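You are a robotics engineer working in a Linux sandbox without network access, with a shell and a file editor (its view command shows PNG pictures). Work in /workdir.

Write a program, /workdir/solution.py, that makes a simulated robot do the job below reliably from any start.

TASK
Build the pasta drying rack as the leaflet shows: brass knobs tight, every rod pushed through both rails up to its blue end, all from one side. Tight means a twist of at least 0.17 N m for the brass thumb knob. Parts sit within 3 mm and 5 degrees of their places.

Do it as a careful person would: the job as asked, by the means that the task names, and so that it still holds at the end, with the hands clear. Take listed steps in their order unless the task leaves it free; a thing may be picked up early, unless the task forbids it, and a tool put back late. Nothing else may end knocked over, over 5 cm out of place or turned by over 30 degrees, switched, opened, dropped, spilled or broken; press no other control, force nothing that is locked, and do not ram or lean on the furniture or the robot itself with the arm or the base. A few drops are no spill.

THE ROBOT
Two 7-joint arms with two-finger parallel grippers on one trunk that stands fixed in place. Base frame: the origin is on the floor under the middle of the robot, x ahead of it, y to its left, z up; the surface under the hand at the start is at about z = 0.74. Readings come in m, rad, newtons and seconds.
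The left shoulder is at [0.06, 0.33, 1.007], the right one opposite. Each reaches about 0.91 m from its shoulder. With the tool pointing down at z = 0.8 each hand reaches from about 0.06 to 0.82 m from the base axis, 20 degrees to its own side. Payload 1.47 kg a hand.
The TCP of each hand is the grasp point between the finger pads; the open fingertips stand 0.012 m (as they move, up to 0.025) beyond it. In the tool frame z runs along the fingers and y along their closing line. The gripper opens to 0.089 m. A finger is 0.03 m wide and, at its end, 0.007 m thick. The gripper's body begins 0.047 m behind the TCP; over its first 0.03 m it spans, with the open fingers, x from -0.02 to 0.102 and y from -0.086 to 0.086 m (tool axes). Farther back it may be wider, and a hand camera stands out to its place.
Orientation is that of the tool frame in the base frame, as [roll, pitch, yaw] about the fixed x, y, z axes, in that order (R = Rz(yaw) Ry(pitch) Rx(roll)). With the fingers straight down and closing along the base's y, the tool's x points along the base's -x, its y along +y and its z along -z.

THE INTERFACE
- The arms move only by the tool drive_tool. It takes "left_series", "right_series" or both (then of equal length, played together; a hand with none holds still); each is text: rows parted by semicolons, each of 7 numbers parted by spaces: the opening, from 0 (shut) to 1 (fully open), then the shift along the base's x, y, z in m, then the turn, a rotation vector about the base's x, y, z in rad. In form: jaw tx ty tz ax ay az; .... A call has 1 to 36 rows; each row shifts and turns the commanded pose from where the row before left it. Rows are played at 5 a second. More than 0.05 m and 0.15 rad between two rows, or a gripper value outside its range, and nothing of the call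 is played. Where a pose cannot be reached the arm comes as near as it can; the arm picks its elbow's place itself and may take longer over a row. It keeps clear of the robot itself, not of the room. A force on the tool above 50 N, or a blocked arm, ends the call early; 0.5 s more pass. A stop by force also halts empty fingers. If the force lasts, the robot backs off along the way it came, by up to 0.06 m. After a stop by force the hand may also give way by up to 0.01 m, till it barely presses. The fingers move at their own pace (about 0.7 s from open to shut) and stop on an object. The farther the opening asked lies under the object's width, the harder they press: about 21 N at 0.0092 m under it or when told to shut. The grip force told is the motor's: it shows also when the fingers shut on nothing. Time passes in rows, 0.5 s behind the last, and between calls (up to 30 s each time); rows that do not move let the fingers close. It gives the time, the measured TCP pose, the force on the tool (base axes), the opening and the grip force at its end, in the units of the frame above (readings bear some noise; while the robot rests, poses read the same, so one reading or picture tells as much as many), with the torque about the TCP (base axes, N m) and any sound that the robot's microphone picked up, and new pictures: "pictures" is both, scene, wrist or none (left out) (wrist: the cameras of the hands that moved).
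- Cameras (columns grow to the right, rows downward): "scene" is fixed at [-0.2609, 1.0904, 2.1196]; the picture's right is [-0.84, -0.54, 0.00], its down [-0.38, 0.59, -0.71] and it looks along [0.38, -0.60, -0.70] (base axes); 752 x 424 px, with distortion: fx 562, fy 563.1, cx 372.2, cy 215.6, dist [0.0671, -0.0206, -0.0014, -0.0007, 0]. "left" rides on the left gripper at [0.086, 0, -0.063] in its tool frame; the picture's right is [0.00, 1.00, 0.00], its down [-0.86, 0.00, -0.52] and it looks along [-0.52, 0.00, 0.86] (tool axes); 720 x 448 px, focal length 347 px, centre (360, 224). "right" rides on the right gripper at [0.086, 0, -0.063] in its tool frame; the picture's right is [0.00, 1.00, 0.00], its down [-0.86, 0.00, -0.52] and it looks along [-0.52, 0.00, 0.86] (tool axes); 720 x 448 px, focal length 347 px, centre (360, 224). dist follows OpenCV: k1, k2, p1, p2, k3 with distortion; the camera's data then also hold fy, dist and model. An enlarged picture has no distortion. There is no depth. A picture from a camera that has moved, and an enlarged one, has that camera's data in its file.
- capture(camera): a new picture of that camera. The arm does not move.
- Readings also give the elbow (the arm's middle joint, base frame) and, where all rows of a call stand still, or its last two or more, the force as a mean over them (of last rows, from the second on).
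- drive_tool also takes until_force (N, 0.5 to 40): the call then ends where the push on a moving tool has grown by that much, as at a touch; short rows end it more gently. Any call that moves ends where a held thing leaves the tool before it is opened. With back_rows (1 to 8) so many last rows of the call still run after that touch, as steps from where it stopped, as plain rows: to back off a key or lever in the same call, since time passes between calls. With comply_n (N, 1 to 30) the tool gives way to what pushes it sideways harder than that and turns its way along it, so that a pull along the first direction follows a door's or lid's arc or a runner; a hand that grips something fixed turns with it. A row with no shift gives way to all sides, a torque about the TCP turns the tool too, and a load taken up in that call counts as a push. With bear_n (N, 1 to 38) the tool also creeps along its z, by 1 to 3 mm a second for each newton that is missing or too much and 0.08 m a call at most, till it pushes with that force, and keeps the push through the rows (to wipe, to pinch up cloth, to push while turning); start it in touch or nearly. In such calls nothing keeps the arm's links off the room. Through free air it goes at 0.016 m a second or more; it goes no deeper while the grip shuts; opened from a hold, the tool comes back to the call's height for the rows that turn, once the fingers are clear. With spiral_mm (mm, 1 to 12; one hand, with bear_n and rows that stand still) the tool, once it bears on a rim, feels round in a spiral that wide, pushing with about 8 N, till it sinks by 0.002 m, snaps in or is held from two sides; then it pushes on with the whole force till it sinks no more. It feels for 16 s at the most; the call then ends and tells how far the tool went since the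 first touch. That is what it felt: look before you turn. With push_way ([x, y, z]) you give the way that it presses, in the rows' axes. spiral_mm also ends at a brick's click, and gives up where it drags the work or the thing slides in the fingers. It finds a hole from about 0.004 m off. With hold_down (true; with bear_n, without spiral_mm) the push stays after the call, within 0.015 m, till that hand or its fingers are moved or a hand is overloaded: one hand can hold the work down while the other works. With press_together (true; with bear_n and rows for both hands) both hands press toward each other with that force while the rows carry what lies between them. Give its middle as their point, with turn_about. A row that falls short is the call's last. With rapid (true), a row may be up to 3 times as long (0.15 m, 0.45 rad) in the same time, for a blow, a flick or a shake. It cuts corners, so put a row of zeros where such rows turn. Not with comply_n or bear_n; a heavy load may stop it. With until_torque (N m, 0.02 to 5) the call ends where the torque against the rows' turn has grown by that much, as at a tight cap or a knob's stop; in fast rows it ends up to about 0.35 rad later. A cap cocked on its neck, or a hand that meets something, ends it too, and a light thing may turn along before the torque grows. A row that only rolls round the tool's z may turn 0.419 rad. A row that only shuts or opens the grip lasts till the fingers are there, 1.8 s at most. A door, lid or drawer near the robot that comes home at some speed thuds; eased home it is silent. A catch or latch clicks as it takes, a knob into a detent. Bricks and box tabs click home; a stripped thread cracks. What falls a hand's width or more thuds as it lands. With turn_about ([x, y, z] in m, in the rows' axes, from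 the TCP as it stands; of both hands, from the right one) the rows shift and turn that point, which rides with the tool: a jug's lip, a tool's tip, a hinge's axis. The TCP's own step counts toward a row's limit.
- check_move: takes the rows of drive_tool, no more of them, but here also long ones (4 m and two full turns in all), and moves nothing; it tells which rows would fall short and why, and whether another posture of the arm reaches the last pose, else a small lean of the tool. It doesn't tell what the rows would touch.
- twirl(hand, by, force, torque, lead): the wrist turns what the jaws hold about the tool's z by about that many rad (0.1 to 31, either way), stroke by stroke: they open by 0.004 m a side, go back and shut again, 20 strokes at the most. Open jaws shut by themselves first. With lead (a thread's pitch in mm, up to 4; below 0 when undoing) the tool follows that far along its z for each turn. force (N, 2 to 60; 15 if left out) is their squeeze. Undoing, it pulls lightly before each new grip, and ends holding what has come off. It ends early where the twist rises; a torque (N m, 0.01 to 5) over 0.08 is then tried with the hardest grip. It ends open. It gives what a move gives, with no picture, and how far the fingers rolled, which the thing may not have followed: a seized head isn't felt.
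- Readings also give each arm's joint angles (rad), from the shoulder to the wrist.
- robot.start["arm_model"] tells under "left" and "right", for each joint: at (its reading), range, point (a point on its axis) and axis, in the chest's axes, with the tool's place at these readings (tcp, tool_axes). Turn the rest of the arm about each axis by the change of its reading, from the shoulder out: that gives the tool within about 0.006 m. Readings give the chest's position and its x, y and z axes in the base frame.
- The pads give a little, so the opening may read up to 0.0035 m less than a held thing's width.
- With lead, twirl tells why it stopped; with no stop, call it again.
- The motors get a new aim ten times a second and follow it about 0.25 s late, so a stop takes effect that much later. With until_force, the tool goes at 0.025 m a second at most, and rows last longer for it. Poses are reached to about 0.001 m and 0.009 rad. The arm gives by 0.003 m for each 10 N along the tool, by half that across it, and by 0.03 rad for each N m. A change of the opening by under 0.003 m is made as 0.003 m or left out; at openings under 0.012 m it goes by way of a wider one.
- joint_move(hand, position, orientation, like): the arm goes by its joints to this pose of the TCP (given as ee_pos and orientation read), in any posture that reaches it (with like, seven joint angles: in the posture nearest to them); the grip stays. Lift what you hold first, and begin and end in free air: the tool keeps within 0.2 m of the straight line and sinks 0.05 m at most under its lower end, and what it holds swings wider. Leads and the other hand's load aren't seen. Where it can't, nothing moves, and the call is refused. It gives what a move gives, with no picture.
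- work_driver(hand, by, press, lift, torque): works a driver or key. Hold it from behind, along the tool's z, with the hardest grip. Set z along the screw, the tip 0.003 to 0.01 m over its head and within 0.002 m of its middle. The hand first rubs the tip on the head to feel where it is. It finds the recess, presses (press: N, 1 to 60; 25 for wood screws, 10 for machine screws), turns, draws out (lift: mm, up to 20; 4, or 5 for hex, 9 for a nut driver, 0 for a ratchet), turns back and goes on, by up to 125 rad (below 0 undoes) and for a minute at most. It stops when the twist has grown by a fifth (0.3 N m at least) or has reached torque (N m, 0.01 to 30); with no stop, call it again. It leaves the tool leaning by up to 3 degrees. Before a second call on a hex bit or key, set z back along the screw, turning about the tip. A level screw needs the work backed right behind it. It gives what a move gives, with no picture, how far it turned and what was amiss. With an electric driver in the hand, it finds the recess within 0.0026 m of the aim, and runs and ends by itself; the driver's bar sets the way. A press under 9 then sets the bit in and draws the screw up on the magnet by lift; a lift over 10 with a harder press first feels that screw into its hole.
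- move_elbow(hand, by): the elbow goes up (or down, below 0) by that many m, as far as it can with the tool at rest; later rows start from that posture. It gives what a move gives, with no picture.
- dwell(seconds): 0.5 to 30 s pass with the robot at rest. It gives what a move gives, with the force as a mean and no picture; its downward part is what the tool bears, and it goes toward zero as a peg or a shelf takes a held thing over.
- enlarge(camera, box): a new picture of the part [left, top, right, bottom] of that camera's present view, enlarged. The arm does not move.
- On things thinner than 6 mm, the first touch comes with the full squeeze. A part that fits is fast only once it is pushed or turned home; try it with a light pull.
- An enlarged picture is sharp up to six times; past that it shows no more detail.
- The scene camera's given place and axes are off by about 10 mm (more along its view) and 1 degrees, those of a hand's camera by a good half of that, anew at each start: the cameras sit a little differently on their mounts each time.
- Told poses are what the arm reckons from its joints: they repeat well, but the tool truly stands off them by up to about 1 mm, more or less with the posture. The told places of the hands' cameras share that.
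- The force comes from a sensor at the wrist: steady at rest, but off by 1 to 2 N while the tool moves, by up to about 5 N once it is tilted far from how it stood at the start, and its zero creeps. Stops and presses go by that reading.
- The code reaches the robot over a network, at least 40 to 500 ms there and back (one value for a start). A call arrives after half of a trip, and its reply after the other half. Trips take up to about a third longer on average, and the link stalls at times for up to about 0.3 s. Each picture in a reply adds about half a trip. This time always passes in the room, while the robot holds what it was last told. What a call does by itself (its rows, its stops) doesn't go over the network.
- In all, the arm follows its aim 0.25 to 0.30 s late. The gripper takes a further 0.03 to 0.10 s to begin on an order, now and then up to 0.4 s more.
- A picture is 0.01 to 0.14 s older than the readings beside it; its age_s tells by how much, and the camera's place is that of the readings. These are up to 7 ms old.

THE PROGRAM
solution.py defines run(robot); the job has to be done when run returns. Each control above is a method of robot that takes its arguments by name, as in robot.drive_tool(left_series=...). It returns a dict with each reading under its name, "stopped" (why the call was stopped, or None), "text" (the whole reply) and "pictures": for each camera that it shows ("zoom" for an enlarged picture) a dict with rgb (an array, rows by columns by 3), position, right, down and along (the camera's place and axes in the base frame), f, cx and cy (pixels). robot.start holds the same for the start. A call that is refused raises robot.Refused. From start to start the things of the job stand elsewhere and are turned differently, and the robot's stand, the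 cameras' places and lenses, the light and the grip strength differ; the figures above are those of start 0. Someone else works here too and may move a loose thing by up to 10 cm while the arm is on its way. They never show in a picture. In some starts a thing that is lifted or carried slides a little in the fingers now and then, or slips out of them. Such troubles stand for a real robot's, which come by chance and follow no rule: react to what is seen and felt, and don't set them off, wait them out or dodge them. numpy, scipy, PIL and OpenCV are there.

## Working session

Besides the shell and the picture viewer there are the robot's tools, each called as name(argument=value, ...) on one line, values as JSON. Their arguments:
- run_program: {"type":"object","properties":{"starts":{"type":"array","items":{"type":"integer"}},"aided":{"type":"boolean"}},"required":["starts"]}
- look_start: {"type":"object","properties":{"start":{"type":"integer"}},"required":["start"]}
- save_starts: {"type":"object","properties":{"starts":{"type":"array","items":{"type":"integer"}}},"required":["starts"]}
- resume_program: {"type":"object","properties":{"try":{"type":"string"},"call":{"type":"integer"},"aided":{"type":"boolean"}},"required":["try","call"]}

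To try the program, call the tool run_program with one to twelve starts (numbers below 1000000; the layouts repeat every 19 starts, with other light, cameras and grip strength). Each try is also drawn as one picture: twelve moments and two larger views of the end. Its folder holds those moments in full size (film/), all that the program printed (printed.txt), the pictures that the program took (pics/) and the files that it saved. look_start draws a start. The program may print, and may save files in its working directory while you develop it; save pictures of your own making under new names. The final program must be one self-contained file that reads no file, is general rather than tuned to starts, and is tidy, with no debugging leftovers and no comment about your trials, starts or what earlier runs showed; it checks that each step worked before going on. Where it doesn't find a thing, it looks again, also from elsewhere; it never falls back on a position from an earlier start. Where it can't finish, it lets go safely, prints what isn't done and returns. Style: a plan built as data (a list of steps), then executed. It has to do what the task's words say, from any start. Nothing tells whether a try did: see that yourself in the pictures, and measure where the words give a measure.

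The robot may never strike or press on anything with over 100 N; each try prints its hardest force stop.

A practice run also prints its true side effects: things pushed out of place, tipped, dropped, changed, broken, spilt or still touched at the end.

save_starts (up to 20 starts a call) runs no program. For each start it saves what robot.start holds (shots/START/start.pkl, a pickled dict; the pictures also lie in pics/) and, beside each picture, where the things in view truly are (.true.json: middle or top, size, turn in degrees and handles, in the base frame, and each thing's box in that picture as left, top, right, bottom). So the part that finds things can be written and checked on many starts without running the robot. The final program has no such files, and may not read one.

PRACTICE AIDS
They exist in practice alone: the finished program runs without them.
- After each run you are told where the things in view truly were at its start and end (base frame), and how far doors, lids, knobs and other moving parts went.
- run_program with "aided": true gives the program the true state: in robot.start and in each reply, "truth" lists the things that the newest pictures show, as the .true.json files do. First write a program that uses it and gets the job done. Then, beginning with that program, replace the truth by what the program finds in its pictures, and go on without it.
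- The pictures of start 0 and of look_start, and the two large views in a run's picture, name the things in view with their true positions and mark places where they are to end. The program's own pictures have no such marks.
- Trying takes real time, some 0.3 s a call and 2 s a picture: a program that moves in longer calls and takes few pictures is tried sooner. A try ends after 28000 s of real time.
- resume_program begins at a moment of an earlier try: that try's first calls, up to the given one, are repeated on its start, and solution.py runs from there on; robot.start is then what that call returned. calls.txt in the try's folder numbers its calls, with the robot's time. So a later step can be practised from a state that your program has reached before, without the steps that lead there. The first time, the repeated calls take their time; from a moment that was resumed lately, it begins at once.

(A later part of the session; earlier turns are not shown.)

```bash
cd /workdir; sed -n '/=== mount knob (1, -1)/,$p' runs/018_start80/out.txt | grep -v "TRUTH\|find \|find_rack\|track_rack" | cut -c1-210 | head -70; echo; sed -n '/=== tighten (1, -1)/,/=== mount knob/p' runs/018_start79/out.txt | grep -v "TRUTH\|find \|find_rack\|track_rack" | cut -c1-210; grep -h "press knob" runs/018_*/out.txt | awk '{printf "%s ", $NF}'
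```

```text
=== mount knob (1, -1) t 279.6 call 131
   hold left [0.421 0.376 0.749] grasp 4 lean [-10. -17.] [ -7. -19.] roll -37 13 stretch 0.23 0.6
   c133 inspect knob 0.78 [-0.7  1.2  0.   0.  -0.  -0. ] true [121.3 -34.2  -0. ] tilt 0
   c139 sight_load knob 0.93 [-0.5 -0.1  0.7  0.   0.1 -0. ] true -
   c139 sight_seat leg 0.74 [ 1.3  0.1 -0.   0.   0.   0.2] true 
   push knob home [-0.7  0.5 -0.1 -0.2  0.   0.2] touch [1.6 0.  1.4]
   c144 sight_seat leg 0.73 [ 0.8  0.2 -0.   0.   0.   0.3] true 
   c144 measure knob 0.76 [ 0.6 -0.6  0.5 -0.1 -0.1 -0. ] true -
   short knob (1, -1) 0.4
=== tighten (1, -1) t 303.0 call 144
   c147 sight_seat leg 0.78 [-0.8  1.  -0.  -0.1  0.   0.3] true 
   c147 measure knob 0.84 [-0.2 -0.6  0.5  0.  -0.1  0. ] true -
   short knob (1, -1) 0.5
     call 164 t 373.3  ['stopped in row 8 (right hand): the torque grew by the amount asked; the commanded pose is now the measured one']
     call 165 t 410.2 7.034 ['stopped: the twist at the wrist rose to the torque asked for']
   press knob -2.9 -> -12.1
PRINT Trouble in tighten: the knob is not tight on the rail
   surveyed t 454.8 missing [0, 0, 0, 0] strays []
   c192 sight_seat leg 0.83 [-0.6 -2.6 -0.   0.  -0.   0.1] true 
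   c192 measure knob 0.82 [-0.  -0.   6.3 -0.1 -0.2  0. ] true -
   short knob (1, -1) -5.8
     call 195 t 487.0 0.017 ['stopped: the twist at the wrist rose to the torque asked for']
   press knob -2.9 -> -11.9
PRINT Trouble in tighten: the knob is not tight on the rail
   surveyed t 532.6 missing [0, 0, 0, 0] strays []
   c222 sight_seat leg 0.81 [-0.   0.7 -0.1 -0.  -0.1  0.1] true 
   c222 measure knob 0.84 [ 0.5 -0.   5.  -0.  -0.   0. ] true -
   short knob (1, -1) -6.9
     call 225 t 561.5 0.017 ['stopped: the twist at the wrist rose to the torque asked for']
     call 228 t 565.0  ['right hand out of reach, approached as far as the arm can: row 1 (row 1: joint 1 at its end (1 is at the shoulder); short by 0.003 m and 0.0 rad)']
PRINT Trouble in tighten: the right hand can't reach its aim
   surveyed t 612.0 missing [0, 0, 0, 0] strays []
   c252 sight_seat leg 0.83 [-0.6  0.1 -0.   0.1 -0.   0.1] true 
   c252 measure knob 0.85 [-0.1  0.2 -2.8 -0.1 -0.2  0. ] true -
   short knob (1, -1) -5.7
     call 261 t 656.3  ['stopped in row 3 (right hand): the torque grew by the amount asked; the commanded pose is now the measured one']
     call 262 t 675.9 0.873 ['stopped: the twist at the wrist rose to the torque asked for']
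   press knob -2.9 -> -11.6
PRINT Trouble in tighten: the knob is not tight on the rail
   surveyed t 719.3 missing [0, 0, 0, 0] strays []
   c289 sight_seat leg 0.83 [-0.4  0.3 -0.   0.1 -0.1 -0.3] true 
   c289 measure knob 0.85 [ 0.   0.1  5.8 -0.1 -0.2  0. ] true -
   short knob (1, -1) -5.9
     call 292 t 749.3 0.017 ['stopped: the twist at the wrist rose to the torque asked for']
   press knob -2.9 -> -12.1
PRINT Trouble in tighten: the knob is not tight on the rail
   surveyed t 794.0 missing [0, 0, 0, 0] strays []
   c320 sight_seat leg 0.81 [-0.4 -0.1 -0.   0.1 -0.   0.2] true 
   c320 measure knob 0.84 [ 0.   0.1  6.2 -0.1 -0.2  0. ] true -
   short knob (1, -1) -5.8
     call 323 t 826.2 0.017 ['stopped: the twist at the wrist rose to the torque asked for']
   press knob -2.9 -> -12.1
PRINT Trouble in tighten: the knob is not tight on the rail
=== finish  t 835.3 call 330
PRINT Not done: tighten knob (1, -1), knob (1, 1), tighten knob (1, 1), knob (-1, -1), tighten knob (-1, -1), knob (-1, 1), tighten knob (-1, 1), rod 3, rod 2, rod 1, rod 0, rod -1, rod -2, rod -3, check the ro
END t 839.6 calls 331

=== tighten (1, -1) t 435.2 call 179
   c182 sight_seat leg 0.81 [ 0.8  1.1 -0.  -0.  -0.  -0.1] true 
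   c182 measure knob 0.80 [-0.1  0.5 -0.8 -0.1 -0.   0. ] true [ 0.3 -0.4  1.1] tilt 0
   short knob (1, -1) -0.8
     call 183 t 447.6  ['right hand out of reach, approached as far as the arm can: row 1 (row 1: joint 1 at its end (1 is at the shoulder); short by 0.024 m and 0.0 rad)']
PRINT Trouble in tighten: the right hand can't reach its aim
   surveyed t 498.7 missing [0, 0, 0, 0] strays []
   c207 sight_seat leg 0.80 [ 0.8  0.3 -0.   0.  -0.1  0. ] true 
   c207 measure knob 0.79 [-0.1  0.6  0.4 -0.1 -0.   0. ] true [0.4 0.1 0.6] tilt 0
   short knob (1, -1) -0.4
     call 224 t 614.2 9.32 ['stopped: the twist at the wrist rose to the torque asked for']
   press knob -2.9 -> -4.2
=== mount knob (1, 1) t 622.0 call 229
-3.4 -4.8 -4.7 -4.6 -4.3 -5.9 -4.9 -4.9 -4.0 -5.0 -4.6 1.1 -4.8 -0.3 -4.2 -6.0 -4.6 -5.5 -12.1 -11.9 -11.6 -12.1 -12.1 -4.7 -4.5 -4.6 -4.7 -4.5 -0.2 -4.0 -4.0 -6.0 1.1 -4.7 1.2 -4.6 -5.0 -4.9 -4.3 -5.1 -5.1 -5.1 
```

```bash
cd /workdir; for s in 82 83 87 78; do echo "### $s"; grep -B9 "sits badly" runs/018_start$s/out.txt | grep -v "TRUTH\|find " | cut -c1-170; done
```

```text
### 82
   c63 track_rack base 0.93 [-0.4 -0.3 -0.2  0.  -0.  -0. ] true [-0.5  0.   0.2] tilt 0
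   push leg home [ 0.  -0.4  0.8 -0.2 -0.3 -0.3] touch [0.2 0.2 0.3]
   c68 track_rack base 0.90 [ 0.2  0.2 -0.2  0.1 -0.  -0. ] true [-0.7 -0.2  0.2] tilt 0
   c68 measure leg 0.90 [-0.2  0.6  0.1  0.   0.1 -0.2] true [-0.3  0.6 -0.9] tilt 0
   short leg (1, 1) 0.9
=== mount leg (-1, -1) t 148.3 call 68
   hold left [0.578 0.445 0.826] grasp 0 lean [-0. -0.] [0. 0.] roll -12 -32 stretch 0.47 0.45
   c70 inspect leg 0.85 [ 0.1  0.3  0.  -0.1  0.3 -1.3] true [-0.3 -0.2 -0. ] tilt 0
   c76 sight_load leg 0.41 LOW [  0.    0.2 -11.6  -0.4   1.1  -0. ] true [ -5.8  41.8 -36.2] tilt 25
PRINT Trouble in mount: the leg sits badly in the fingers
### 83
   c81 track_rack base 0.96 [-0.3 -0.2 -0.1  0.  -0.1 -0. ] true [-0.2 -1.8  0.1] tilt 0
   c81 measure leg 0.89 [ 0.8  0.2 -0.4 -0.1  0.   0. ] true [-1.6 -1.3 -1.4] tilt 0
   short leg (-1, -1) 1.4
=== mount leg (-1, 1) t 176.3 call 81
   hold left [0.688 0.398 0.827] grasp 0 lean [ 0. -0.] [0. 0.] roll -6 23 stretch 0.57 0.35
   c83 inspect leg 0.88 [-0.4  0.1  0.   0.1  0.3  0. ] true [-0.3 -2.4 -0. ] tilt 0
   c89 sight_load leg 0.91 [ -0.4   0.  -22.1   0.1  -1.   -0.3] true [ 0.1 -1.5 -1. ] tilt 1
   c89 track_rack base 0.96 [ 0.1  0.1 -0.1 -0.1 -0.1  0.1] true [-0.4 -1.8  0.1] tilt 0
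   c92 sight_load leg 0.20 LOW [-1.6 -3.  -2.  -0.7  1.4  0.1] true [-4.  -5.5  1.4] tilt 0
PRINT Trouble in mount: the leg sits badly in the fingers
### 87
   c71 track_rack base 0.91 [-0.3 -0.2 -0.7 -0.1  0.2  0. ] true [1.4 1.4 0.7] tilt 0
   c71 measure leg 0.78 [ 0.3  0.2 -1.3  0.2 -0.3 -0.1] true [1.  1.1 3.2] tilt 0
   short leg (1, -1) -3.2
=== mount leg (1, 1) t 188.9 call 71
   hold left [0.617 0.393 0.827] grasp 1 lean [ -0. -10.] [ -1. -10.] roll -8 19 stretch 0.46 0.56
   c73 inspect leg 0.92 [-0.4 -0.3  0.   0.1  0.   1. ] true [ 0.2  2.1 -0. ] tilt 0
   c79 sight_load leg 0.82 [  1.    0.  -28.6   0.1   2.1   0.5] true [0.  2.1 2.8] tilt 1
   c79 track_rack base 0.90 [ 0.7 -0.3 -0.8  0.1  0.1 -0. ] true [0.7 1.7 0.8] tilt 0
   c82 sight_load leg 0.02 LOW [ 0.7  1.3  6.5  0.5 -2.7  0. ] true [ 3.8  3.8 -3.7] tilt 2
PRINT Trouble in mount: the leg sits badly in the fingers
--
     call 171 t 435.4  ['the left tool went since the first touch: [0.0028, -0.0003, -0.0068]', 'stopped in row 2 (left hand): it sank and bears again, or is held from tw
   SPIRAL [ 3.3  0.1 -6.8] 4.8 s stopped: stopped in row 2 (left hand): it sank and bears again, or is held from two sides; the commanded pose is now the measured one [ 0
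   push leg MISSED [-3.9  0.2  8.5 -0.  -1.5 -0.1] touch [ 0.5  0.2 -0.5]
   c175 sight_load leg 0.90 [ 0.3 -0.2 -0.8 -0.  -0.1 -0.2] true [1.3 1.  2.2] tilt 0
   c175 track_rack base 0.79 [-0.   0.  -0.8  0.   0.2 -0.1] true [0.7 1.4 0.8] tilt 0
     call 178 t 462.9  ['the left tool went since the first touch: [-0.0035, -0.0026, -0.0018]']
   SPIRAL [-3.2 -3.  -2. ] 17.5 s stopped: None [5.6 3.2 7. ] ["left joints allow a turn about the tool's z of: [4.014, -3.142]", 'the left tool went since the first touc
   push leg MISSED [ 2.7  3.1  6.9 -0.8  1.2  1.5] free [5.6 3.2 7. ]
   c182 sight_load leg 0.51 LOW [ 0.1 -3.2 -0.9 -0.7  2.1 -0. ] true [ 1.  -2.1  2.4] tilt 1
PRINT Trouble in mount: the leg sits badly in the fingers
### 78
   press knob -2.9 -> -4.8
=== mount rod 3 t 1168.5 call 371
   hold right [ 0.444 -0.333  0.76 ] grasp 0 lean [ 26. -14.] [25.  3.] roll -70 -102 stretch 0.31 0.54
   c374 inspect rod 0.88 [-1.4  0.1 -0.1  0.   0.9  0.2] true [-0.1  2.9 -1.3] tilt 90
   c380 sight_load rod 0.95 [ 1.3  0.1 -0.6  0.  -0.1  0.3] true [-0.9  1.  -1.2] tilt 90
   c380 track_rack base 0.82 [ 2.1  3.8 -0.5  0.1  0.3  0.5] true [-0.6 -1.9  0.5] tilt 0
   c380 sight_seat rail 0.88 [-0.  -0.1  0.3  0.  -0.  -0. ] true 
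   push rod MISSED [-42.7  -0.3   0.3   0.1   0.3   0.2] touch [ 0.  -2.4 -0.6]
   c386 sight_load rod 0.14 LOW [0.5 1.3 0.6 0.1 0.1 0.7] true [ 1.4  1.2 -0.5] tilt 90
PRINT Trouble in mount: the rod sits badly in the fingers
--
   press rod 25.1 -> -5.1
=== mount rod 1 t 1423.7 call 457
   hold right [ 0.526 -0.332  0.758] grasp 0 lean [25.  0.] [ 29. -25.] roll -76 -97 stretch 0.44 0.35
   c459 inspect rod 0.84 [ 2.1 -0.5  0.1 -0.  -0.9  0.1] true [-0.9 -1.9  0.7] tilt 90
   c465 sight_load rod 0.90 [-1.4 -0.1  1.8 -0.   0.5 -0.1] true [-1.  -0.9  0. ] tilt 90
   c465 track_rack base 0.93 [ 0.7  0.7 -0.2  0.2  0.1  0.2] true [-0.9 -1.2  0.2] tilt 0
   c465 sight_seat rail 0.90 [ 0.  -0.7  0.6 -0.   0.   0. ] true 
   push rod MISSED [-35.6   0.2  -0.   -0.1   0.2   0.1] touch [-1.4 -2.5 -0.3]
   c471 sight_load rod 0.27 LOW [-0.5 -2.2 -1.1 -0.1 -0.4  0.6] true [-2.1 -0.5 -0.5] tilt 90
PRINT Trouble in mount: the rod sits badly in the fingers
```

```bash
cd /workdir; ls; wc -l src/*.py; cat build.sh; cat src/a_geometry.py
```

```text
build.sh
dev
mont.py
pics
runs
shots
show.sh
solution.py
src
src_skel
start0
tab.py
  100 src/a_geometry.py
  204 src/b_arm.py
   67 src/b_shapes.py
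  189 src/c_parts.py
  330 src/d_eyes.py
  612 src/e_build.py
   94 src/z_dev.py
 1596 total
#!/bin/bash
# ./build.sh [final]
cd /workdir/src
cat a_geometry.py b_arm.py b_shapes.py c_parts.py d_eyes.py e_build.py > ../solution.py
[ "$1" = final ] || cat z_dev.py >> ../solution.py
wc -l ../solution.py
"""Builds the pasta drying rack: legs, rails, brass knobs and rods, in the leaflet's order.

All poses are 4 x 4 matrices in the robot's base frame, lengths are in metres and angles in degrees.
"""
from contextlib import suppress
from dataclasses import dataclass
from functools import cache, cached_property, partial
from itertools import product

import cv2
import numpy as np
from scipy.spatial.transform import Rotation


# ---------------------------------------------------------------- poses

def frame(rotation, origin=(0, 0, 0)):
    pose = np.eye(4)
    pose[:3, :3], pose[:3, 3] = rotation, origin
    return pose


def shift(x=0.0, y=0.0, z=0.0):
    return frame(np.eye(3), (x, y, z))


def turn(x=0.0, y=0.0, z=0.0):
    return frame(cv2.Rodrigues(np.radians([x, y, z]))[0])


def nudge(six):
    """A small motion: a shift in millimetres and a rotation vector in degrees."""
    return shift(*np.asarray(six[:3]) / 1000) @ turn(*six[3:6])


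def inverse(pose):
    return frame(pose[:3, :3].T, -pose[:3, :3].T @ pose[:3, 3])


def place(pose, points):
    return np.asarray(points, float) @ pose[:3, :3].T + pose[:3, 3]


def origin(pose):
    return pose[:3, 3]


def heading(pose):
    return np.degrees(np.arctan2(pose[1, 0], pose[0, 0]))


def rotation_vector(pose):
    return Rotation.from_matrix(pose[:3, :3]).as_rotvec()


def distance(a, b):
    return np.linalg.norm(origin(a) - origin(b))


def angle(a, b):
    return np.degrees(np.linalg.norm(rotation_vector(inverse(a) @ b)))


def wrap(degrees):
    return (degrees + 180) % 360 - 180


def unit(vectors):
    return vectors / np.maximum(np.linalg.norm(vectors, axis=-1, keepdims=True), 1e-12)


def raised(pose, height):
    return shift(z=height - pose[2, 3]) @ pose


FINGERS_DOWN = turn(y=180)


def tool_pose(position, yaw, tilt=0.0):
    """Fingers down, the camera's side facing yaw + 180; a positive tilt swings the fingers toward that side."""
    return shift(*position) @ turn(z=yaw) @ turn(y=tilt) @ FINGERS_DOWN


def split_pose(pose):
    """A tool pose as position, lean from the vertical (a level rotation vector) and yaw."""
    axis = np.cross((0, 0, -1), pose[:3, 2])
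    lean = unit(axis) * np.degrees(np.arctan2(np.linalg.norm(axis), -pose[2, 2]))
    return origin(pose), lean, heading(turn(*-lean) @ pose @ FINGERS_DOWN)


class Mishap(Exception):
    """A step did not go as it should; the step is tried again."""


class Slip(Mishap):
    """A part has left the fingers."""


class Lack(Mishap):
    """No part of the kind that is needed has been found."""
```

```bash
cd /workdir; cat src/b_arm.py src/b_shapes.py
```

```text
# ---------------------------------------------------------------- arms

FULL_OPENING = 0.0889
CAMERA_MOUNT = shift(0.086, 0, -0.063) @ turn(y=-31.2) @ turn(z=90)
FINGERTIP = 0.0235      # beyond the TCP, with the fingers nearly shut
TOUCH = 4.5             # N
WRIST_LENGTH, WRIST_OFFSET = 0.247, 0.076
EASY_STRETCH, GOOD_STRETCH, FULL_STRETCH = 0.60, 0.628, 0.643     # from the shoulder to the wrist
EASY_FOLD, FULL_FOLD = 0.22, 0.16
WORKING_POSTURE = [0.3, 0.0, 0.0, 1.8, 0.0, 1.5, 0.3]


class Arm:
    """One arm: keeps track of the commanded pose, turns poses into rows and takes pictures."""

    def __init__(self, robot, side):
        self.robot, self.side = robot, side
        self.sign = 1 if side == "left" else -1
        self.shoulder = np.array([0.06, 0.33 * self.sign, robot.start["chest position"][2]])
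        self.rest = tool_pose((0.36, 0.42 * self.sign, 1.09), 180)
        self.reply = robot.start
        self.mount = CAMERA_MOUNT
        self.table_chroma = None
        self.offsets = []
        self.first_view = self.view_from(robot.start["pictures"][side])
        self.aim = self.pose()
        self.opening = self.reading("finger_gap")
        self.load = None        # the thing in the fingers, in the tool frame

    def reading(self, name):
        return np.array(self.reply[f"{self.side}_{name}"])

    def pose(self):
        """The measured tool pose, freed of the readings' steady offset from the camera's data."""
        offset = np.median(self.offsets[-15:], axis=0)
        rotation = Rotation.from_rotvec(offset[3:]) * Rotation.from_euler("xyz", self.reading("orientation"))
        return frame(rotation.as_matrix(), self.reading("ee_pos") + offset[:3])

    def winding(self):
        """How far the shoulder or the forearm has wandered from the working posture, in radians."""
        return np.abs(self.reading("joint angles")[[0, 4]]).max()

    def carried(self):
        return [Thing(self.load.part, self.pose() @ self.load.pose)] if self.load else []

    def view_from(self, picture):
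        view = View(picture, self)
        told = frame(Rotation.from_euler("xyz", self.reading("orientation")).as_matrix())
        self.offsets.append(np.r_[origin(view.tool) - self.reading("ee_pos"),
                                  rotation_vector(view.tool @ inverse(told))])
        return view

    # What the arm can reach.

    def bearing(self, position):
        x, y, _ = position - self.shoulder
        return np.degrees(np.arctan2(y, x))

    def facing(self, position, roll, tilt=0.0):
        return tool_pose(position, self.bearing(position) + 180 + roll, tilt)

    def roll(self, pose):
        """How far the last joint stands from the middle of its range."""
        position, _, yaw = split_pose(pose)
        return wrap(yaw - self.bearing(position) - 180)

    def wrist(self, pose):
        flange = place(pose, (0, 0, -WRIST_LENGTH))
        inward = self.shoulder - flange
        return flange + WRIST_OFFSET * unit(inward - (inward @ pose[:3, 2]) * pose[:3, 2])

    def stretch(self, pose):
        return np.linalg.norm(self.wrist(pose) - self.shoulder)

    def effort(self, pose):
        stretch = self.stretch(pose)
        if not FULL_FOLD < stretch < FULL_STRETCH or pose[2, 2] > 0.1 or abs(roll := self.roll(pose)) > 150:
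            return np.inf
        strain = max(0, stretch - EASY_STRETCH, (EASY_FOLD - stretch) / 2)
        return (strain / 0.022) ** 2 + 0.5 * (roll / 90) ** 4 + stretch / 3

    def within_reach(self, pose):
        """The pose, moved toward the shoulder or away from it as far as is needed."""
        for _ in range(100):
            way = np.sign(np.clip(self.stretch(pose), FULL_FOLD, GOOD_STRETCH) - self.stretch(pose))
            if not way:
                break
            pose = shift(*unit((origin(pose) - self.shoulder) * (1, 1, 0)) * 0.004 * way) @ pose
        return pose

    def body(self, poses, opening):
        """The middles and radii of the spheres that stand for hand, load and wrist at each of these poses."""
        spheres = np.vstack([hand_spheres(round(float(opening), 3)), *([part_spheres(self.load)] if self.load else [])])
        points = [np.vstack([place(pose, spheres[:, :3]), self.wrist(pose)]) for pose in poses]
        return np.array(points), np.r_[spheres[:, 3], 0.065]

    # Moving.

    def between(self, start, goal, step=0.048):
        """Poses from start to goal, one a row, that keep the last joint within its range."""
        (p0, lean0, _), (p1, lean1, _) = split_pose(start), split_pose(goal)
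        yaw0, yaw1 = (self.bearing(origin(end)) + 180 + self.roll(end) for end in (start, goal))
        swing = np.hypot(yaw1 - yaw0, np.linalg.norm(lean1 - lean0))
        count = int(max(np.linalg.norm(p1 - p0) / step, swing / 7.5)) + 1
        return [shift(*p0 + s * (p1 - p0)) @ turn(*lean0 + s * (lean1 - lean0))
                @ tool_pose((0, 0, 0), yaw0 + s * (yaw1 - yaw0)) for s in np.arange(1, count + 1) / count]

    def along(self, route, step):
        return [pose for ends in zip(route, route[1:]) for pose in self.between(*ends, step)]

    def take(self, reply, touch=False):
        """Takes in the reply to a move; tells whether an expected touch ended it."""
        self.reply = reply
        stopped = reply.get("stopped")
        if stopped or "out of reach" in reply["text"]:
            self.aim = self.pose()
        if self.load and self.reading("finger_gap") < 0.003 or "left the tool" in str(stopped):
            raise Slip("the part slipped out of the fingers")
        if "out of reach" in reply["text"]:
            raise Mishap(f"the {self.side} hand can't reach its aim")
        if stopped and not touch:
            raise Mishap(f"the {self.side} hand was stopped: {stopped}")
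        return bool(stopped)

    def play(self, poses, openings=None, pictures="none", **options):
        """Plays one row for each pose; tells whether a touch ended the move."""
        openings, touch = openings or [self.opening] * len(poses), bool(options)
        for first in range(0, len(poses), 36):
            rows = []
            for pose, self.opening in zip(poses[first:first + 36], openings[first:]):
                step = np.round(origin(pose) - origin(self.aim), 4)
                twist = np.round(rotation_vector(pose @ inverse(self.aim)), 3)
                self.aim = frame((turn(*np.degrees(twist)) @ self.aim)[:3, :3], origin(self.aim) + step)
                rows.append(" ".join(f"{v:.4f}" for v in (min(1, self.opening / FULL_OPENING), *step, *twist)))
            options[f"{self.side}_series"] = "; ".join(rows)
            reply = self.robot.drive_tool(pictures=pictures if first + 36 >= len(poses) else "none", **options)
            if self.take(reply, touch):
                return True
        return False

    def go(self, *route, step=0.048):
        poses, start = [], self.aim
        for goal in route:
            poses += self.between(start, goal, step) + [goal]
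            start = goal
        self.play(poses[:-1])

    def feel(self, route, force):
        """Moves slowly along the route; tells whether it met that force on the way."""
        return self.play(self.along([self.aim, *route], 0.025), until_force=force)

    def push(self, pose, way, start, end):
        """Moves from start to end before the pose, slowly near both, till a touch; gives how far short it stays."""
        shorts = [short for i, short in enumerate(np.linspace(start, end, 2 + int((start - end) / 0.002)))
                  if short > start - 0.011 or short < end + 0.028 or i % 10 == 0]
        self.feel([shift(*-short * way) @ pose for short in shorts], TOUCH)
        return (origin(pose) - origin(self.pose())) @ way

    def feel_for_hole(self):
        self.play([self.aim] * 2, bear_n=8, spiral_mm=4, push_way=[0, 0, -1])
        self.aim = self.pose()

    def back_off(self, length):
        self.go(self.within_reach(self.aim @ shift(z=-length)), step=0.025)

    def twirl(self, radians, torque):
        """Turns what lies between the fingers; tells whether it met that torque."""
        self.reply = self.robot.twirl(hand=self.side, by=radians, force=20, torque=torque, lead=THREAD_PITCH * 1000)
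        self.aim, self.opening = self.pose(), self.reading("finger_gap")
        return "torque" in str(self.reply["stopped"])

    def set_fingers(self, opening):
        self.play([self.aim], [opening])

    def take_posture(self, pose):
        offset = np.median(self.offsets[-15:], axis=0)
        rotation = Rotation.from_rotvec(-offset[3:]) * Rotation.from_matrix(pose[:3, :3])
        reply = self.robot.joint_move(hand=self.side, position=list(origin(pose) - offset[:3]),
                                      orientation=list(rotation.as_euler("xyz")), like=WORKING_POSTURE)
        self.aim = pose
        self.take(reply)

    # Looking.

    def look(self):
        self.play([self.aim] * 2, pictures="wrist")
        return self.view_from(self.reply["pictures"][self.side])

    def zoom(self, view, points, margin=12):
        """An enlarged picture of the part of the present view that shows these points."""
        pixels = view.project(points)
        half = np.maximum(np.ptp(pixels, axis=0) / 2 + margin, 40)
        middle = (pixels.min(axis=0) + pixels.max(axis=0)) / 2
        low, high = np.clip(middle - half, 0, view.size - 60), np.clip(middle + half, 60, view.size)
        reply = self.robot.enlarge(camera=self.side, box=[int(v) for v in (*low, *high)])
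        return View(reply["pictures"]["zoom"], self)

    def viewpoint(self, target, reach, attitude, row=170):
        """The tool pose, turned like attitude, that shows the target from that far in that row of the picture."""
        rotation = frame(attitude[:3, :3])
        seen_at = place(rotation @ self.mount, unit(np.array([0, row - 224, 347.0])) * reach)
        return self.within_reach(shift(*np.asarray(target) - seen_at) @ rotation)



# ---------------------------------------------------------------- shapes

CUBE = np.array(list(product((-1, 1), repeat=3)))


class Solid:
    """A box or, with more sides, a cylinder about the given axis that fills that box."""

    def __init__(self, middle, size, axis=2, sides=4):
        self.middle, self.half, self.sharp = np.array(middle, float), np.array(size) / 2, sides == 4
        self.along, first, second = np.roll(np.eye(3), -axis, axis=0)
        angles = np.arange(sides) * 2 * np.pi / sides
        self.normals = np.outer(np.cos(angles), first) + np.outer(np.sin(angles), second)
        self.slabs = np.vstack([self.along, self.normals[:sides // 2]])

    def edges(self):
        """Points along the edges: position, direction, the normals of the two faces, and whether the edge is sharp."""
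        end, lines = self.along * self.half, []
        pairs = self.normals + np.roll(self.normals, 1, axis=0)
        corners = self.half * (pairs if self.sharp else unit(pairs))
        for i, normal in enumerate(self.normals):
            corner, following = corners[i], corners[(i + 1) % len(corners)]
            lines += [(corner - end, corner + end, self.normals[i - 1], normal)]
            lines += [(corner + s * end, following + s * end, s * self.along, normal) for s in (-1, 1)]
        rows = []
        for a, b, one, other in lines:
            count = 1 + int(min(np.linalg.norm(b - a) / 0.0035, 6 + np.linalg.norm(b - a) / 0.008))
            rows += [(*self.middle + a + (b - a) * (i + 1) / (count + 1), *unit(b - a), *one, *other, self.sharp)
                     for i in range(count)]
        return np.array(rows)

    def blocks(self, eye, points, margin):
        """Which sight lines from the eye to the points pass through it, grown by the margin."""
        half = np.linalg.norm(self.slabs * self.half, axis=1) + margin
        start, way = self.slabs @ (eye - self.middle), (points - eye) @ self.slabs.T + 1e-9
        low, high = (-half - start) / way, (half - start) / way
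        enters, leaves = np.minimum(low, high).max(axis=-1), np.maximum(low, high).min(axis=-1)
        return (enters < np.minimum(leaves, 1)) & (leaves > 0)

    def gap(self, points):
        return np.linalg.norm(np.maximum(np.abs(points - self.middle) - self.half, 0), axis=-1)


def cylinder(start, end, diameter, axis=2):
    along = np.eye(3)[axis]
    size = along * (end - start) + (1 - along) * diameter
    return Solid(along * (start + end) / 2, size, axis, sides=24 if diameter > 0.008 else 12)


def ring(middle, normal, diameter, count=10):
    """A circle on a face, in the form of Solid.edges."""
    angles = np.arange(count) * 2 * np.pi / count
    outward = np.outer(np.cos(angles), np.roll(normal, 1)) + np.outer(np.sin(angles), np.roll(normal, 2))
    return np.array([(*middle + way * diameter / 2, *np.cross(normal, way), *normal, *normal, True) for way in outward])


def stripe(start, end, normal, count=4):
    """A straight edge on a face, in the form of Solid.edges."""
    points = np.linspace(start, end, count + 2)[1:-1]
    return np.array([(*point, *unit(np.subtract(end, start)), *normal, *normal, True) for point in points])


def square(middle, side):
    corners = middle + side / 2 * np.array([(1, 1, 0), (1, -1, 0), (-1, -1, 0), (-1, 1, 0)])
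    return np.vstack([stripe(corners[i - 1], corners[i], (0, 0, 1)) for i in range(4)])
```

```bash
cd /workdir; cat src/c_parts.py
```

```text
# ---------------------------------------------------------------- the parts

def pinch(x, z, tilt, yaw=0):
    """The pose of a tilted tool with the lowest corner of its nearly shut fingers at (x, 0, z)."""
    return tool_pose((x, 0, z), yaw, tilt) @ shift(x=np.copysign(0.015, tilt), z=-FINGERTIP)


def rim_pinch(z, tilt):
    """The more a hand leans, the nearer to the low corner of its fingertips it holds a knob."""
    return pinch(np.copysign(max(0.006, 0.015 - 0.0004 * abs(tilt)) - 0.004 * (abs(tilt) > 50), tilt), z, tilt)


# Colours as lowest hue, highest hue, least saturation and deepest crease of shadow.
GREEN, BRASS, BLUE = (-170, -108, 0.1, 9), (-105, -68, 0.36, 9), (70, 170, 0.3, 9)
PALE_WOOD, LIT_WOOD, RED_WOOD = (-100, -46, 0.16, 9), (-100, -46, 0.16, 0.08), (-46, -5, 0.2, 9)


@dataclass(eq=False)
class Grasp:
    pose: np.ndarray            # of the tool, in the part's frame
    width: float
    cost: float
    mounts: bool = True         # or serves only to lay the part down another way


@dataclass(eq=False, repr=False)
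class Part:
    name: str
    solids: list
    marks: list = ()
    count: int = 1
    rests: list = ()            # (patches seen from above: colour, height, x, length, width; poses that look so)
    grasps: list = ()
    turns: list = ()            # turns under which it looks the same
    standoff: float = 0.04      # from where the hand looks at it to where it grips
    slide: tuple = ()           # how it may shift in the fingers: level and down in mm, and its pitch
    tip: tuple = (0, 0, 0)      # the end that goes ahead
    tail: tuple = (0, 0, 0)     # where it is pressed home
    way: tuple = (0, 0, -1)     # in which it goes home
    hover: tuple = ()           # from its seat to where it is lined up
    entry: float = 0.0          # from the first touch to its seat
    leave: float = 0.0          # how far before its seat the fingers leave it, to press on its tail
    search: list = ()           # how its aim is varied, try by try
    slack: float = 0.005        # how far short of its seat it may seem when it is home

    @cached_property
    def edges(self):
        return np.vstack([solid.edges() for solid in self.solids] + list(self.marks))


TABLE_TOP, BASE_TOP = 0.74, 0.768
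SOCKET_X, SOCKET_Y, ROD_PITCH = 0.128, 0.085, 0.032
CORNERS = [(1, -1), (1, 1), (-1, -1), (-1, 1)]
THREAD_LENGTH, THREAD_PITCH = 0.0058, 0.001     # what is left to screw once a knob sits on its stud

BASE = Part("base", [Solid((0, 0, -0.014), (0.30, 0.22, 0.028))],
            marks=[square((x * SOCKET_X, y * SOCKET_Y, 0), 0.0145) for x, y in CORNERS],
            rests=[([(PALE_WOOD, 0.028, 0, 0.30, 0.22)], [shift(z=0.028)])])
STAND = Part("leg stand", [Solid((0, 0, 0.012), (0.24, 0.028, 0.024))])
CRADLE = Part("rod cradle", [Solid((0, y, 0.0085), (0.28, 0.013, 0.017)) for y in (-0.068, 0.068)])


def around(step):
    return step * np.array([(0, 0), (0, 0), (0, 1), (0, -1), (1, 0), (-1, 0), (1, 1), (-1, -1)])


LYING = shift(0.07, 0, 0.009) @ turn(y=90)
LEG = Part(
    "leg", [Solid((0, 0, -0.0625), (0.0177, 0.0177, 0.125)), Solid((0, 0, -0.134), (0.014, 0.014, 0.018)),
            cylinder(0, 0.036, 0.0058)], count=4, marks=[ring((0, 0, 0.037), (0, 0, 1), 0.0043)],
    rests=[([(PALE_WOOD, z, 0, 0.018, 0.018) for z in (0.05, 0.095, 0.14)], [shift(z=0.149)]),
           ([(LIT_WOOD, 0.016, 0, 0.14, 0.018)], [LYING, turn(z=180) @ LYING])],
    grasps=[Grasp(tool_pose((0, 0, -0.005), 0, tilt), 0.018, tilt / 15) for tilt in range(0, 50, 10)]
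    + [Grasp(inverse(LYING) @ pinch(0.02, 0.002, tilt, yaw), 0.018, 20, mounts=tilt < 0 if yaw else tilt > 45)
       for yaw in (0, 180) for tilt in (-35, -25, 0, 30, 50, 60)],
    turns=[turn(z=a) for a in range(0, 360, 90)], standoff=0.075, slide=(1, 10, 2),
    tip=(0, 0, -0.135), tail=(0, 0, 0.037), hover=(0, 0, 0.058), entry=0.018,
    search=[shift(x, y) for x, y in around(0.002)])

RAIL = Part(
    "rail", [Solid((0, 0, 0), (0.286, 0.01785, 0.026))], count=2,
    marks=[ring((x, 0, s * 0.013), (0, 0, s), 0.0084) for x in (-0.128, 0.128) for s in (-1, 1)]
    + [ring((i * 0.032, s * 0.009, 0), (0, s, 0), 0.012) for i in range(-3, 4) for s in (-1, 1)],
    rests=[([(RED_WOOD, 0.026, 0, 0.286, 0.018)], [shift(z=0.013)]),
           ([(RED_WOOD, 0.018, 0, 0.286, 0.026)], [shift(z=0.009) @ turn(x=90)])],
    grasps=[Grasp(pinch(x + 0.015 - 0.0004 * tilt, -0.009, tilt), 0.018, tilt / 15 + abs(x) / 0.02)
            for x in (0, -0.015, 0.015, -0.03, 0.03) for tilt in (0, 10, 20, 30)]
    + [Grasp(turn(x=side) @ pinch(0.015 - 0.0004 * tilt, -0.007, tilt), 0.026, 20 + tilt / 15)
       for side in (-90, 90) for tilt in (0, 25)],
    turns=[turn(z=a) for a in (0, 180)], standoff=0.05, slide=(0.1, 5, 3),
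    tip=(-0.128, 0, 0), tail=(0, 0, 0.013), hover=(0, 0, 0.067), entry=0.037,
    search=[shift(x, y) for x, y in around(0.0023)])

ON_RIM, FLIPPED = shift(0.007, 0, 0.012) @ turn(y=90), turn(y=180)
KNOB = Part(
    "knob", [cylinder(-0.0098, -0.0008, 0.024), cylinder(-0.014, -0.0098, 0.012)], count=4,
    marks=[ring((0, 0, 0), (0, 0, 1), 0.0226, 24), ring((0, 0, 0), (0, 0, 1), 0.008),
           ring((0, 0, -0.014), (0, 0, -1), 0.008)],
    rests=[([(BRASS, 0.012, 0, 0.022, 0.022)], [shift(z=0.014), FLIPPED, ON_RIM])],
    grasps=[Grasp(rim_pinch(-0.011, tilt), 0.024, abs(tilt) / 10, mounts=tilt >= 0)
            for tilt in (-35, -20, 0, 10, 20, 30, 40, 55)]
    + [Grasp(FLIPPED @ rim_pinch(0.0015, tilt), 0.024, 20, mounts=False) for tilt in (-35, -20, 0, 30, 45)]
    + [Grasp(inverse(ON_RIM) @ pinch(0.017, 0.0015, -25, 180), 0.024, 20),
       Grasp(inverse(ON_RIM) @ turn(z=90) @ pinch(0.015, 0.003, 0), 0.014, 20, mounts=False),
       Grasp(FLIPPED @ pinch(-0.002, 0.0015, 65), 0.024, 20, mounts=False)],
    turns=[turn(z=a) for a in range(0, 360, 15)], slide=(0.7, 4, 4),
    tip=(0, 0, -0.01), hover=(0.016, 0, 0.028), entry=0.0055, slack=0.0026,
    search=[shift(x, y) for x, y in around(0.0013)])

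ROD = Part(
    "rod", [cylinder(0, 0.206, 0.0102, axis=0), cylinder(-0.0127, 0, 0.0162, axis=0),
            cylinder(0.206, 0.212, 0.007, axis=0)], count=7, marks=[ring((-0.016, 0, 0), (-1, 0, 0), 0.0112, 16)],
    rests=[([(BLUE, z, -0.0085, 0.017, 0.016), (PALE_WOOD, z, 0.106, 0.212, 0.01)], [shift(z=z) @ turn(y=dip)])
           for z, dip in ((0.019, 0), (0.008, 0.8))],
    grasps=[Grasp(pinch(-0.0122, depth, -25), 0.016, cost) for depth, cost in ((-0.0086, 0), (-0.0063, 3))]
    + [Grasp(pinch(0.095, -0.0048, tilt, yaw), 0.01, 20, mounts=False) for tilt in (0, 30) for yaw in (0, 180)],
    turns=[turn(x=a) for a in (-30, -15, 0, 15, 30)], standoff=0.05, slide=(1, 3, 3),
    tip=(0.2, 0, 0), tail=(-0.016, 0, 0), way=(1, 0, 0), hover=(-0.232, 0.016, 0.005), entry=0.212, leave=0.022,
    slack=0.008, search=[turn(y=y - 0.25, z=z) for y, z in around(0.9)])

LOOSE_PARTS = (ROD, LEG, RAIL, KNOB)


def seat(part, slot):
    """Where a part belongs, in the frame of the base's top."""
    if part is RAIL:
        return shift(0, slot * SOCKET_Y, 0.138)
    if part is ROD:
        return shift(slot * ROD_PITCH, -SOCKET_Y - 0.009, 0.138) @ turn(z=90)
    return shift(slot[0] * SOCKET_X, slot[1] * SOCKET_Y, 0.125 if part is LEG else 0.165)


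@dataclass(eq=False)
class Thing:
    part: Part
    pose: np.ndarray
    stray: bool = False         # it may not rest as it was laid out

    def middle(self):
        return place(self.pose, self.part.solids[0].middle)


TABLE = Thing(Part("table", [Solid((0, 0, -0.05), (3, 3, 0.1))]), shift(z=TABLE_TOP))


def shortfall(thing, goal):
    """How far a thing still has to go along its way home."""
    return -place(inverse(goal), origin(thing.pose)) @ thing.part.way


def holder(part, things):
    """The stand or the cradle, under the row of things that it holds."""
    row = np.array(sorted(tuple(thing.middle()) for thing in things))
    x, y, _ = row[-1] - row[0]
    return Thing(part, shift(*row.mean(axis=0)[:2], TABLE_TOP) @ turn(z=np.degrees(np.arctan2(y, x))))


@cache
def hand_spheres(opening):
    """The gripper and its camera as spheres (x, y, z, radius) in the tool frame."""
    spheres = [(0, 0, z, 0.048) for z in (-0.125, -0.17, -0.215, -0.26)]
    spheres += [(0.089, 0, -0.083, 0.021), (0.055, 0, -0.11, 0.018), (-0.04, 0, -0.1, 0.02)]
    for s in (-1, 1):
        finger = [(x, y, z, 0.0035) for x in (-0.012, -0.004, 0.004, 0.012) for y, z in ((0.0035, 0.02), (0.0095, 0.009))]
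        finger += [(x, 0.0063, z, 0.0063) for x in (-0.009, 0, 0.009) for z in (0.006, -0.005, -0.016)]
        finger += [(0, 0.013, -0.031, 0.013), (0, 0.028, -0.044, 0.011), (0, 0.042, -0.053, 0.011)]
        spheres += [(x, s * (opening / 2 + y), z, radius) for x, y, z, radius in finger] + [(0, s * 0.025, -0.074, 0.027)]
    return np.array(spheres)


def part_spheres(thing):
    spheres = []
    for solid in thing.part.solids:
        half = solid.half
        line = np.outer(np.linspace(-1, 1, 2 + int(half.max() / 0.0075)), (half == half.max()) * (half - half.min()))
        spheres += [(*point, half.min()) for point in place(thing.pose, solid.middle + line)]
    return np.array(spheres)


def clearance(points, radii, things):
    """The least distance of each set of spheres from these things."""
    least = np.full(points.shape[:-2], np.inf)
    for thing in things:
        local = place(inverse(thing.pose), points)
        for solid in thing.part.solids:
            least = np.minimum(least, (solid.gap(local) - radii).min(axis=-1))
    return least
```

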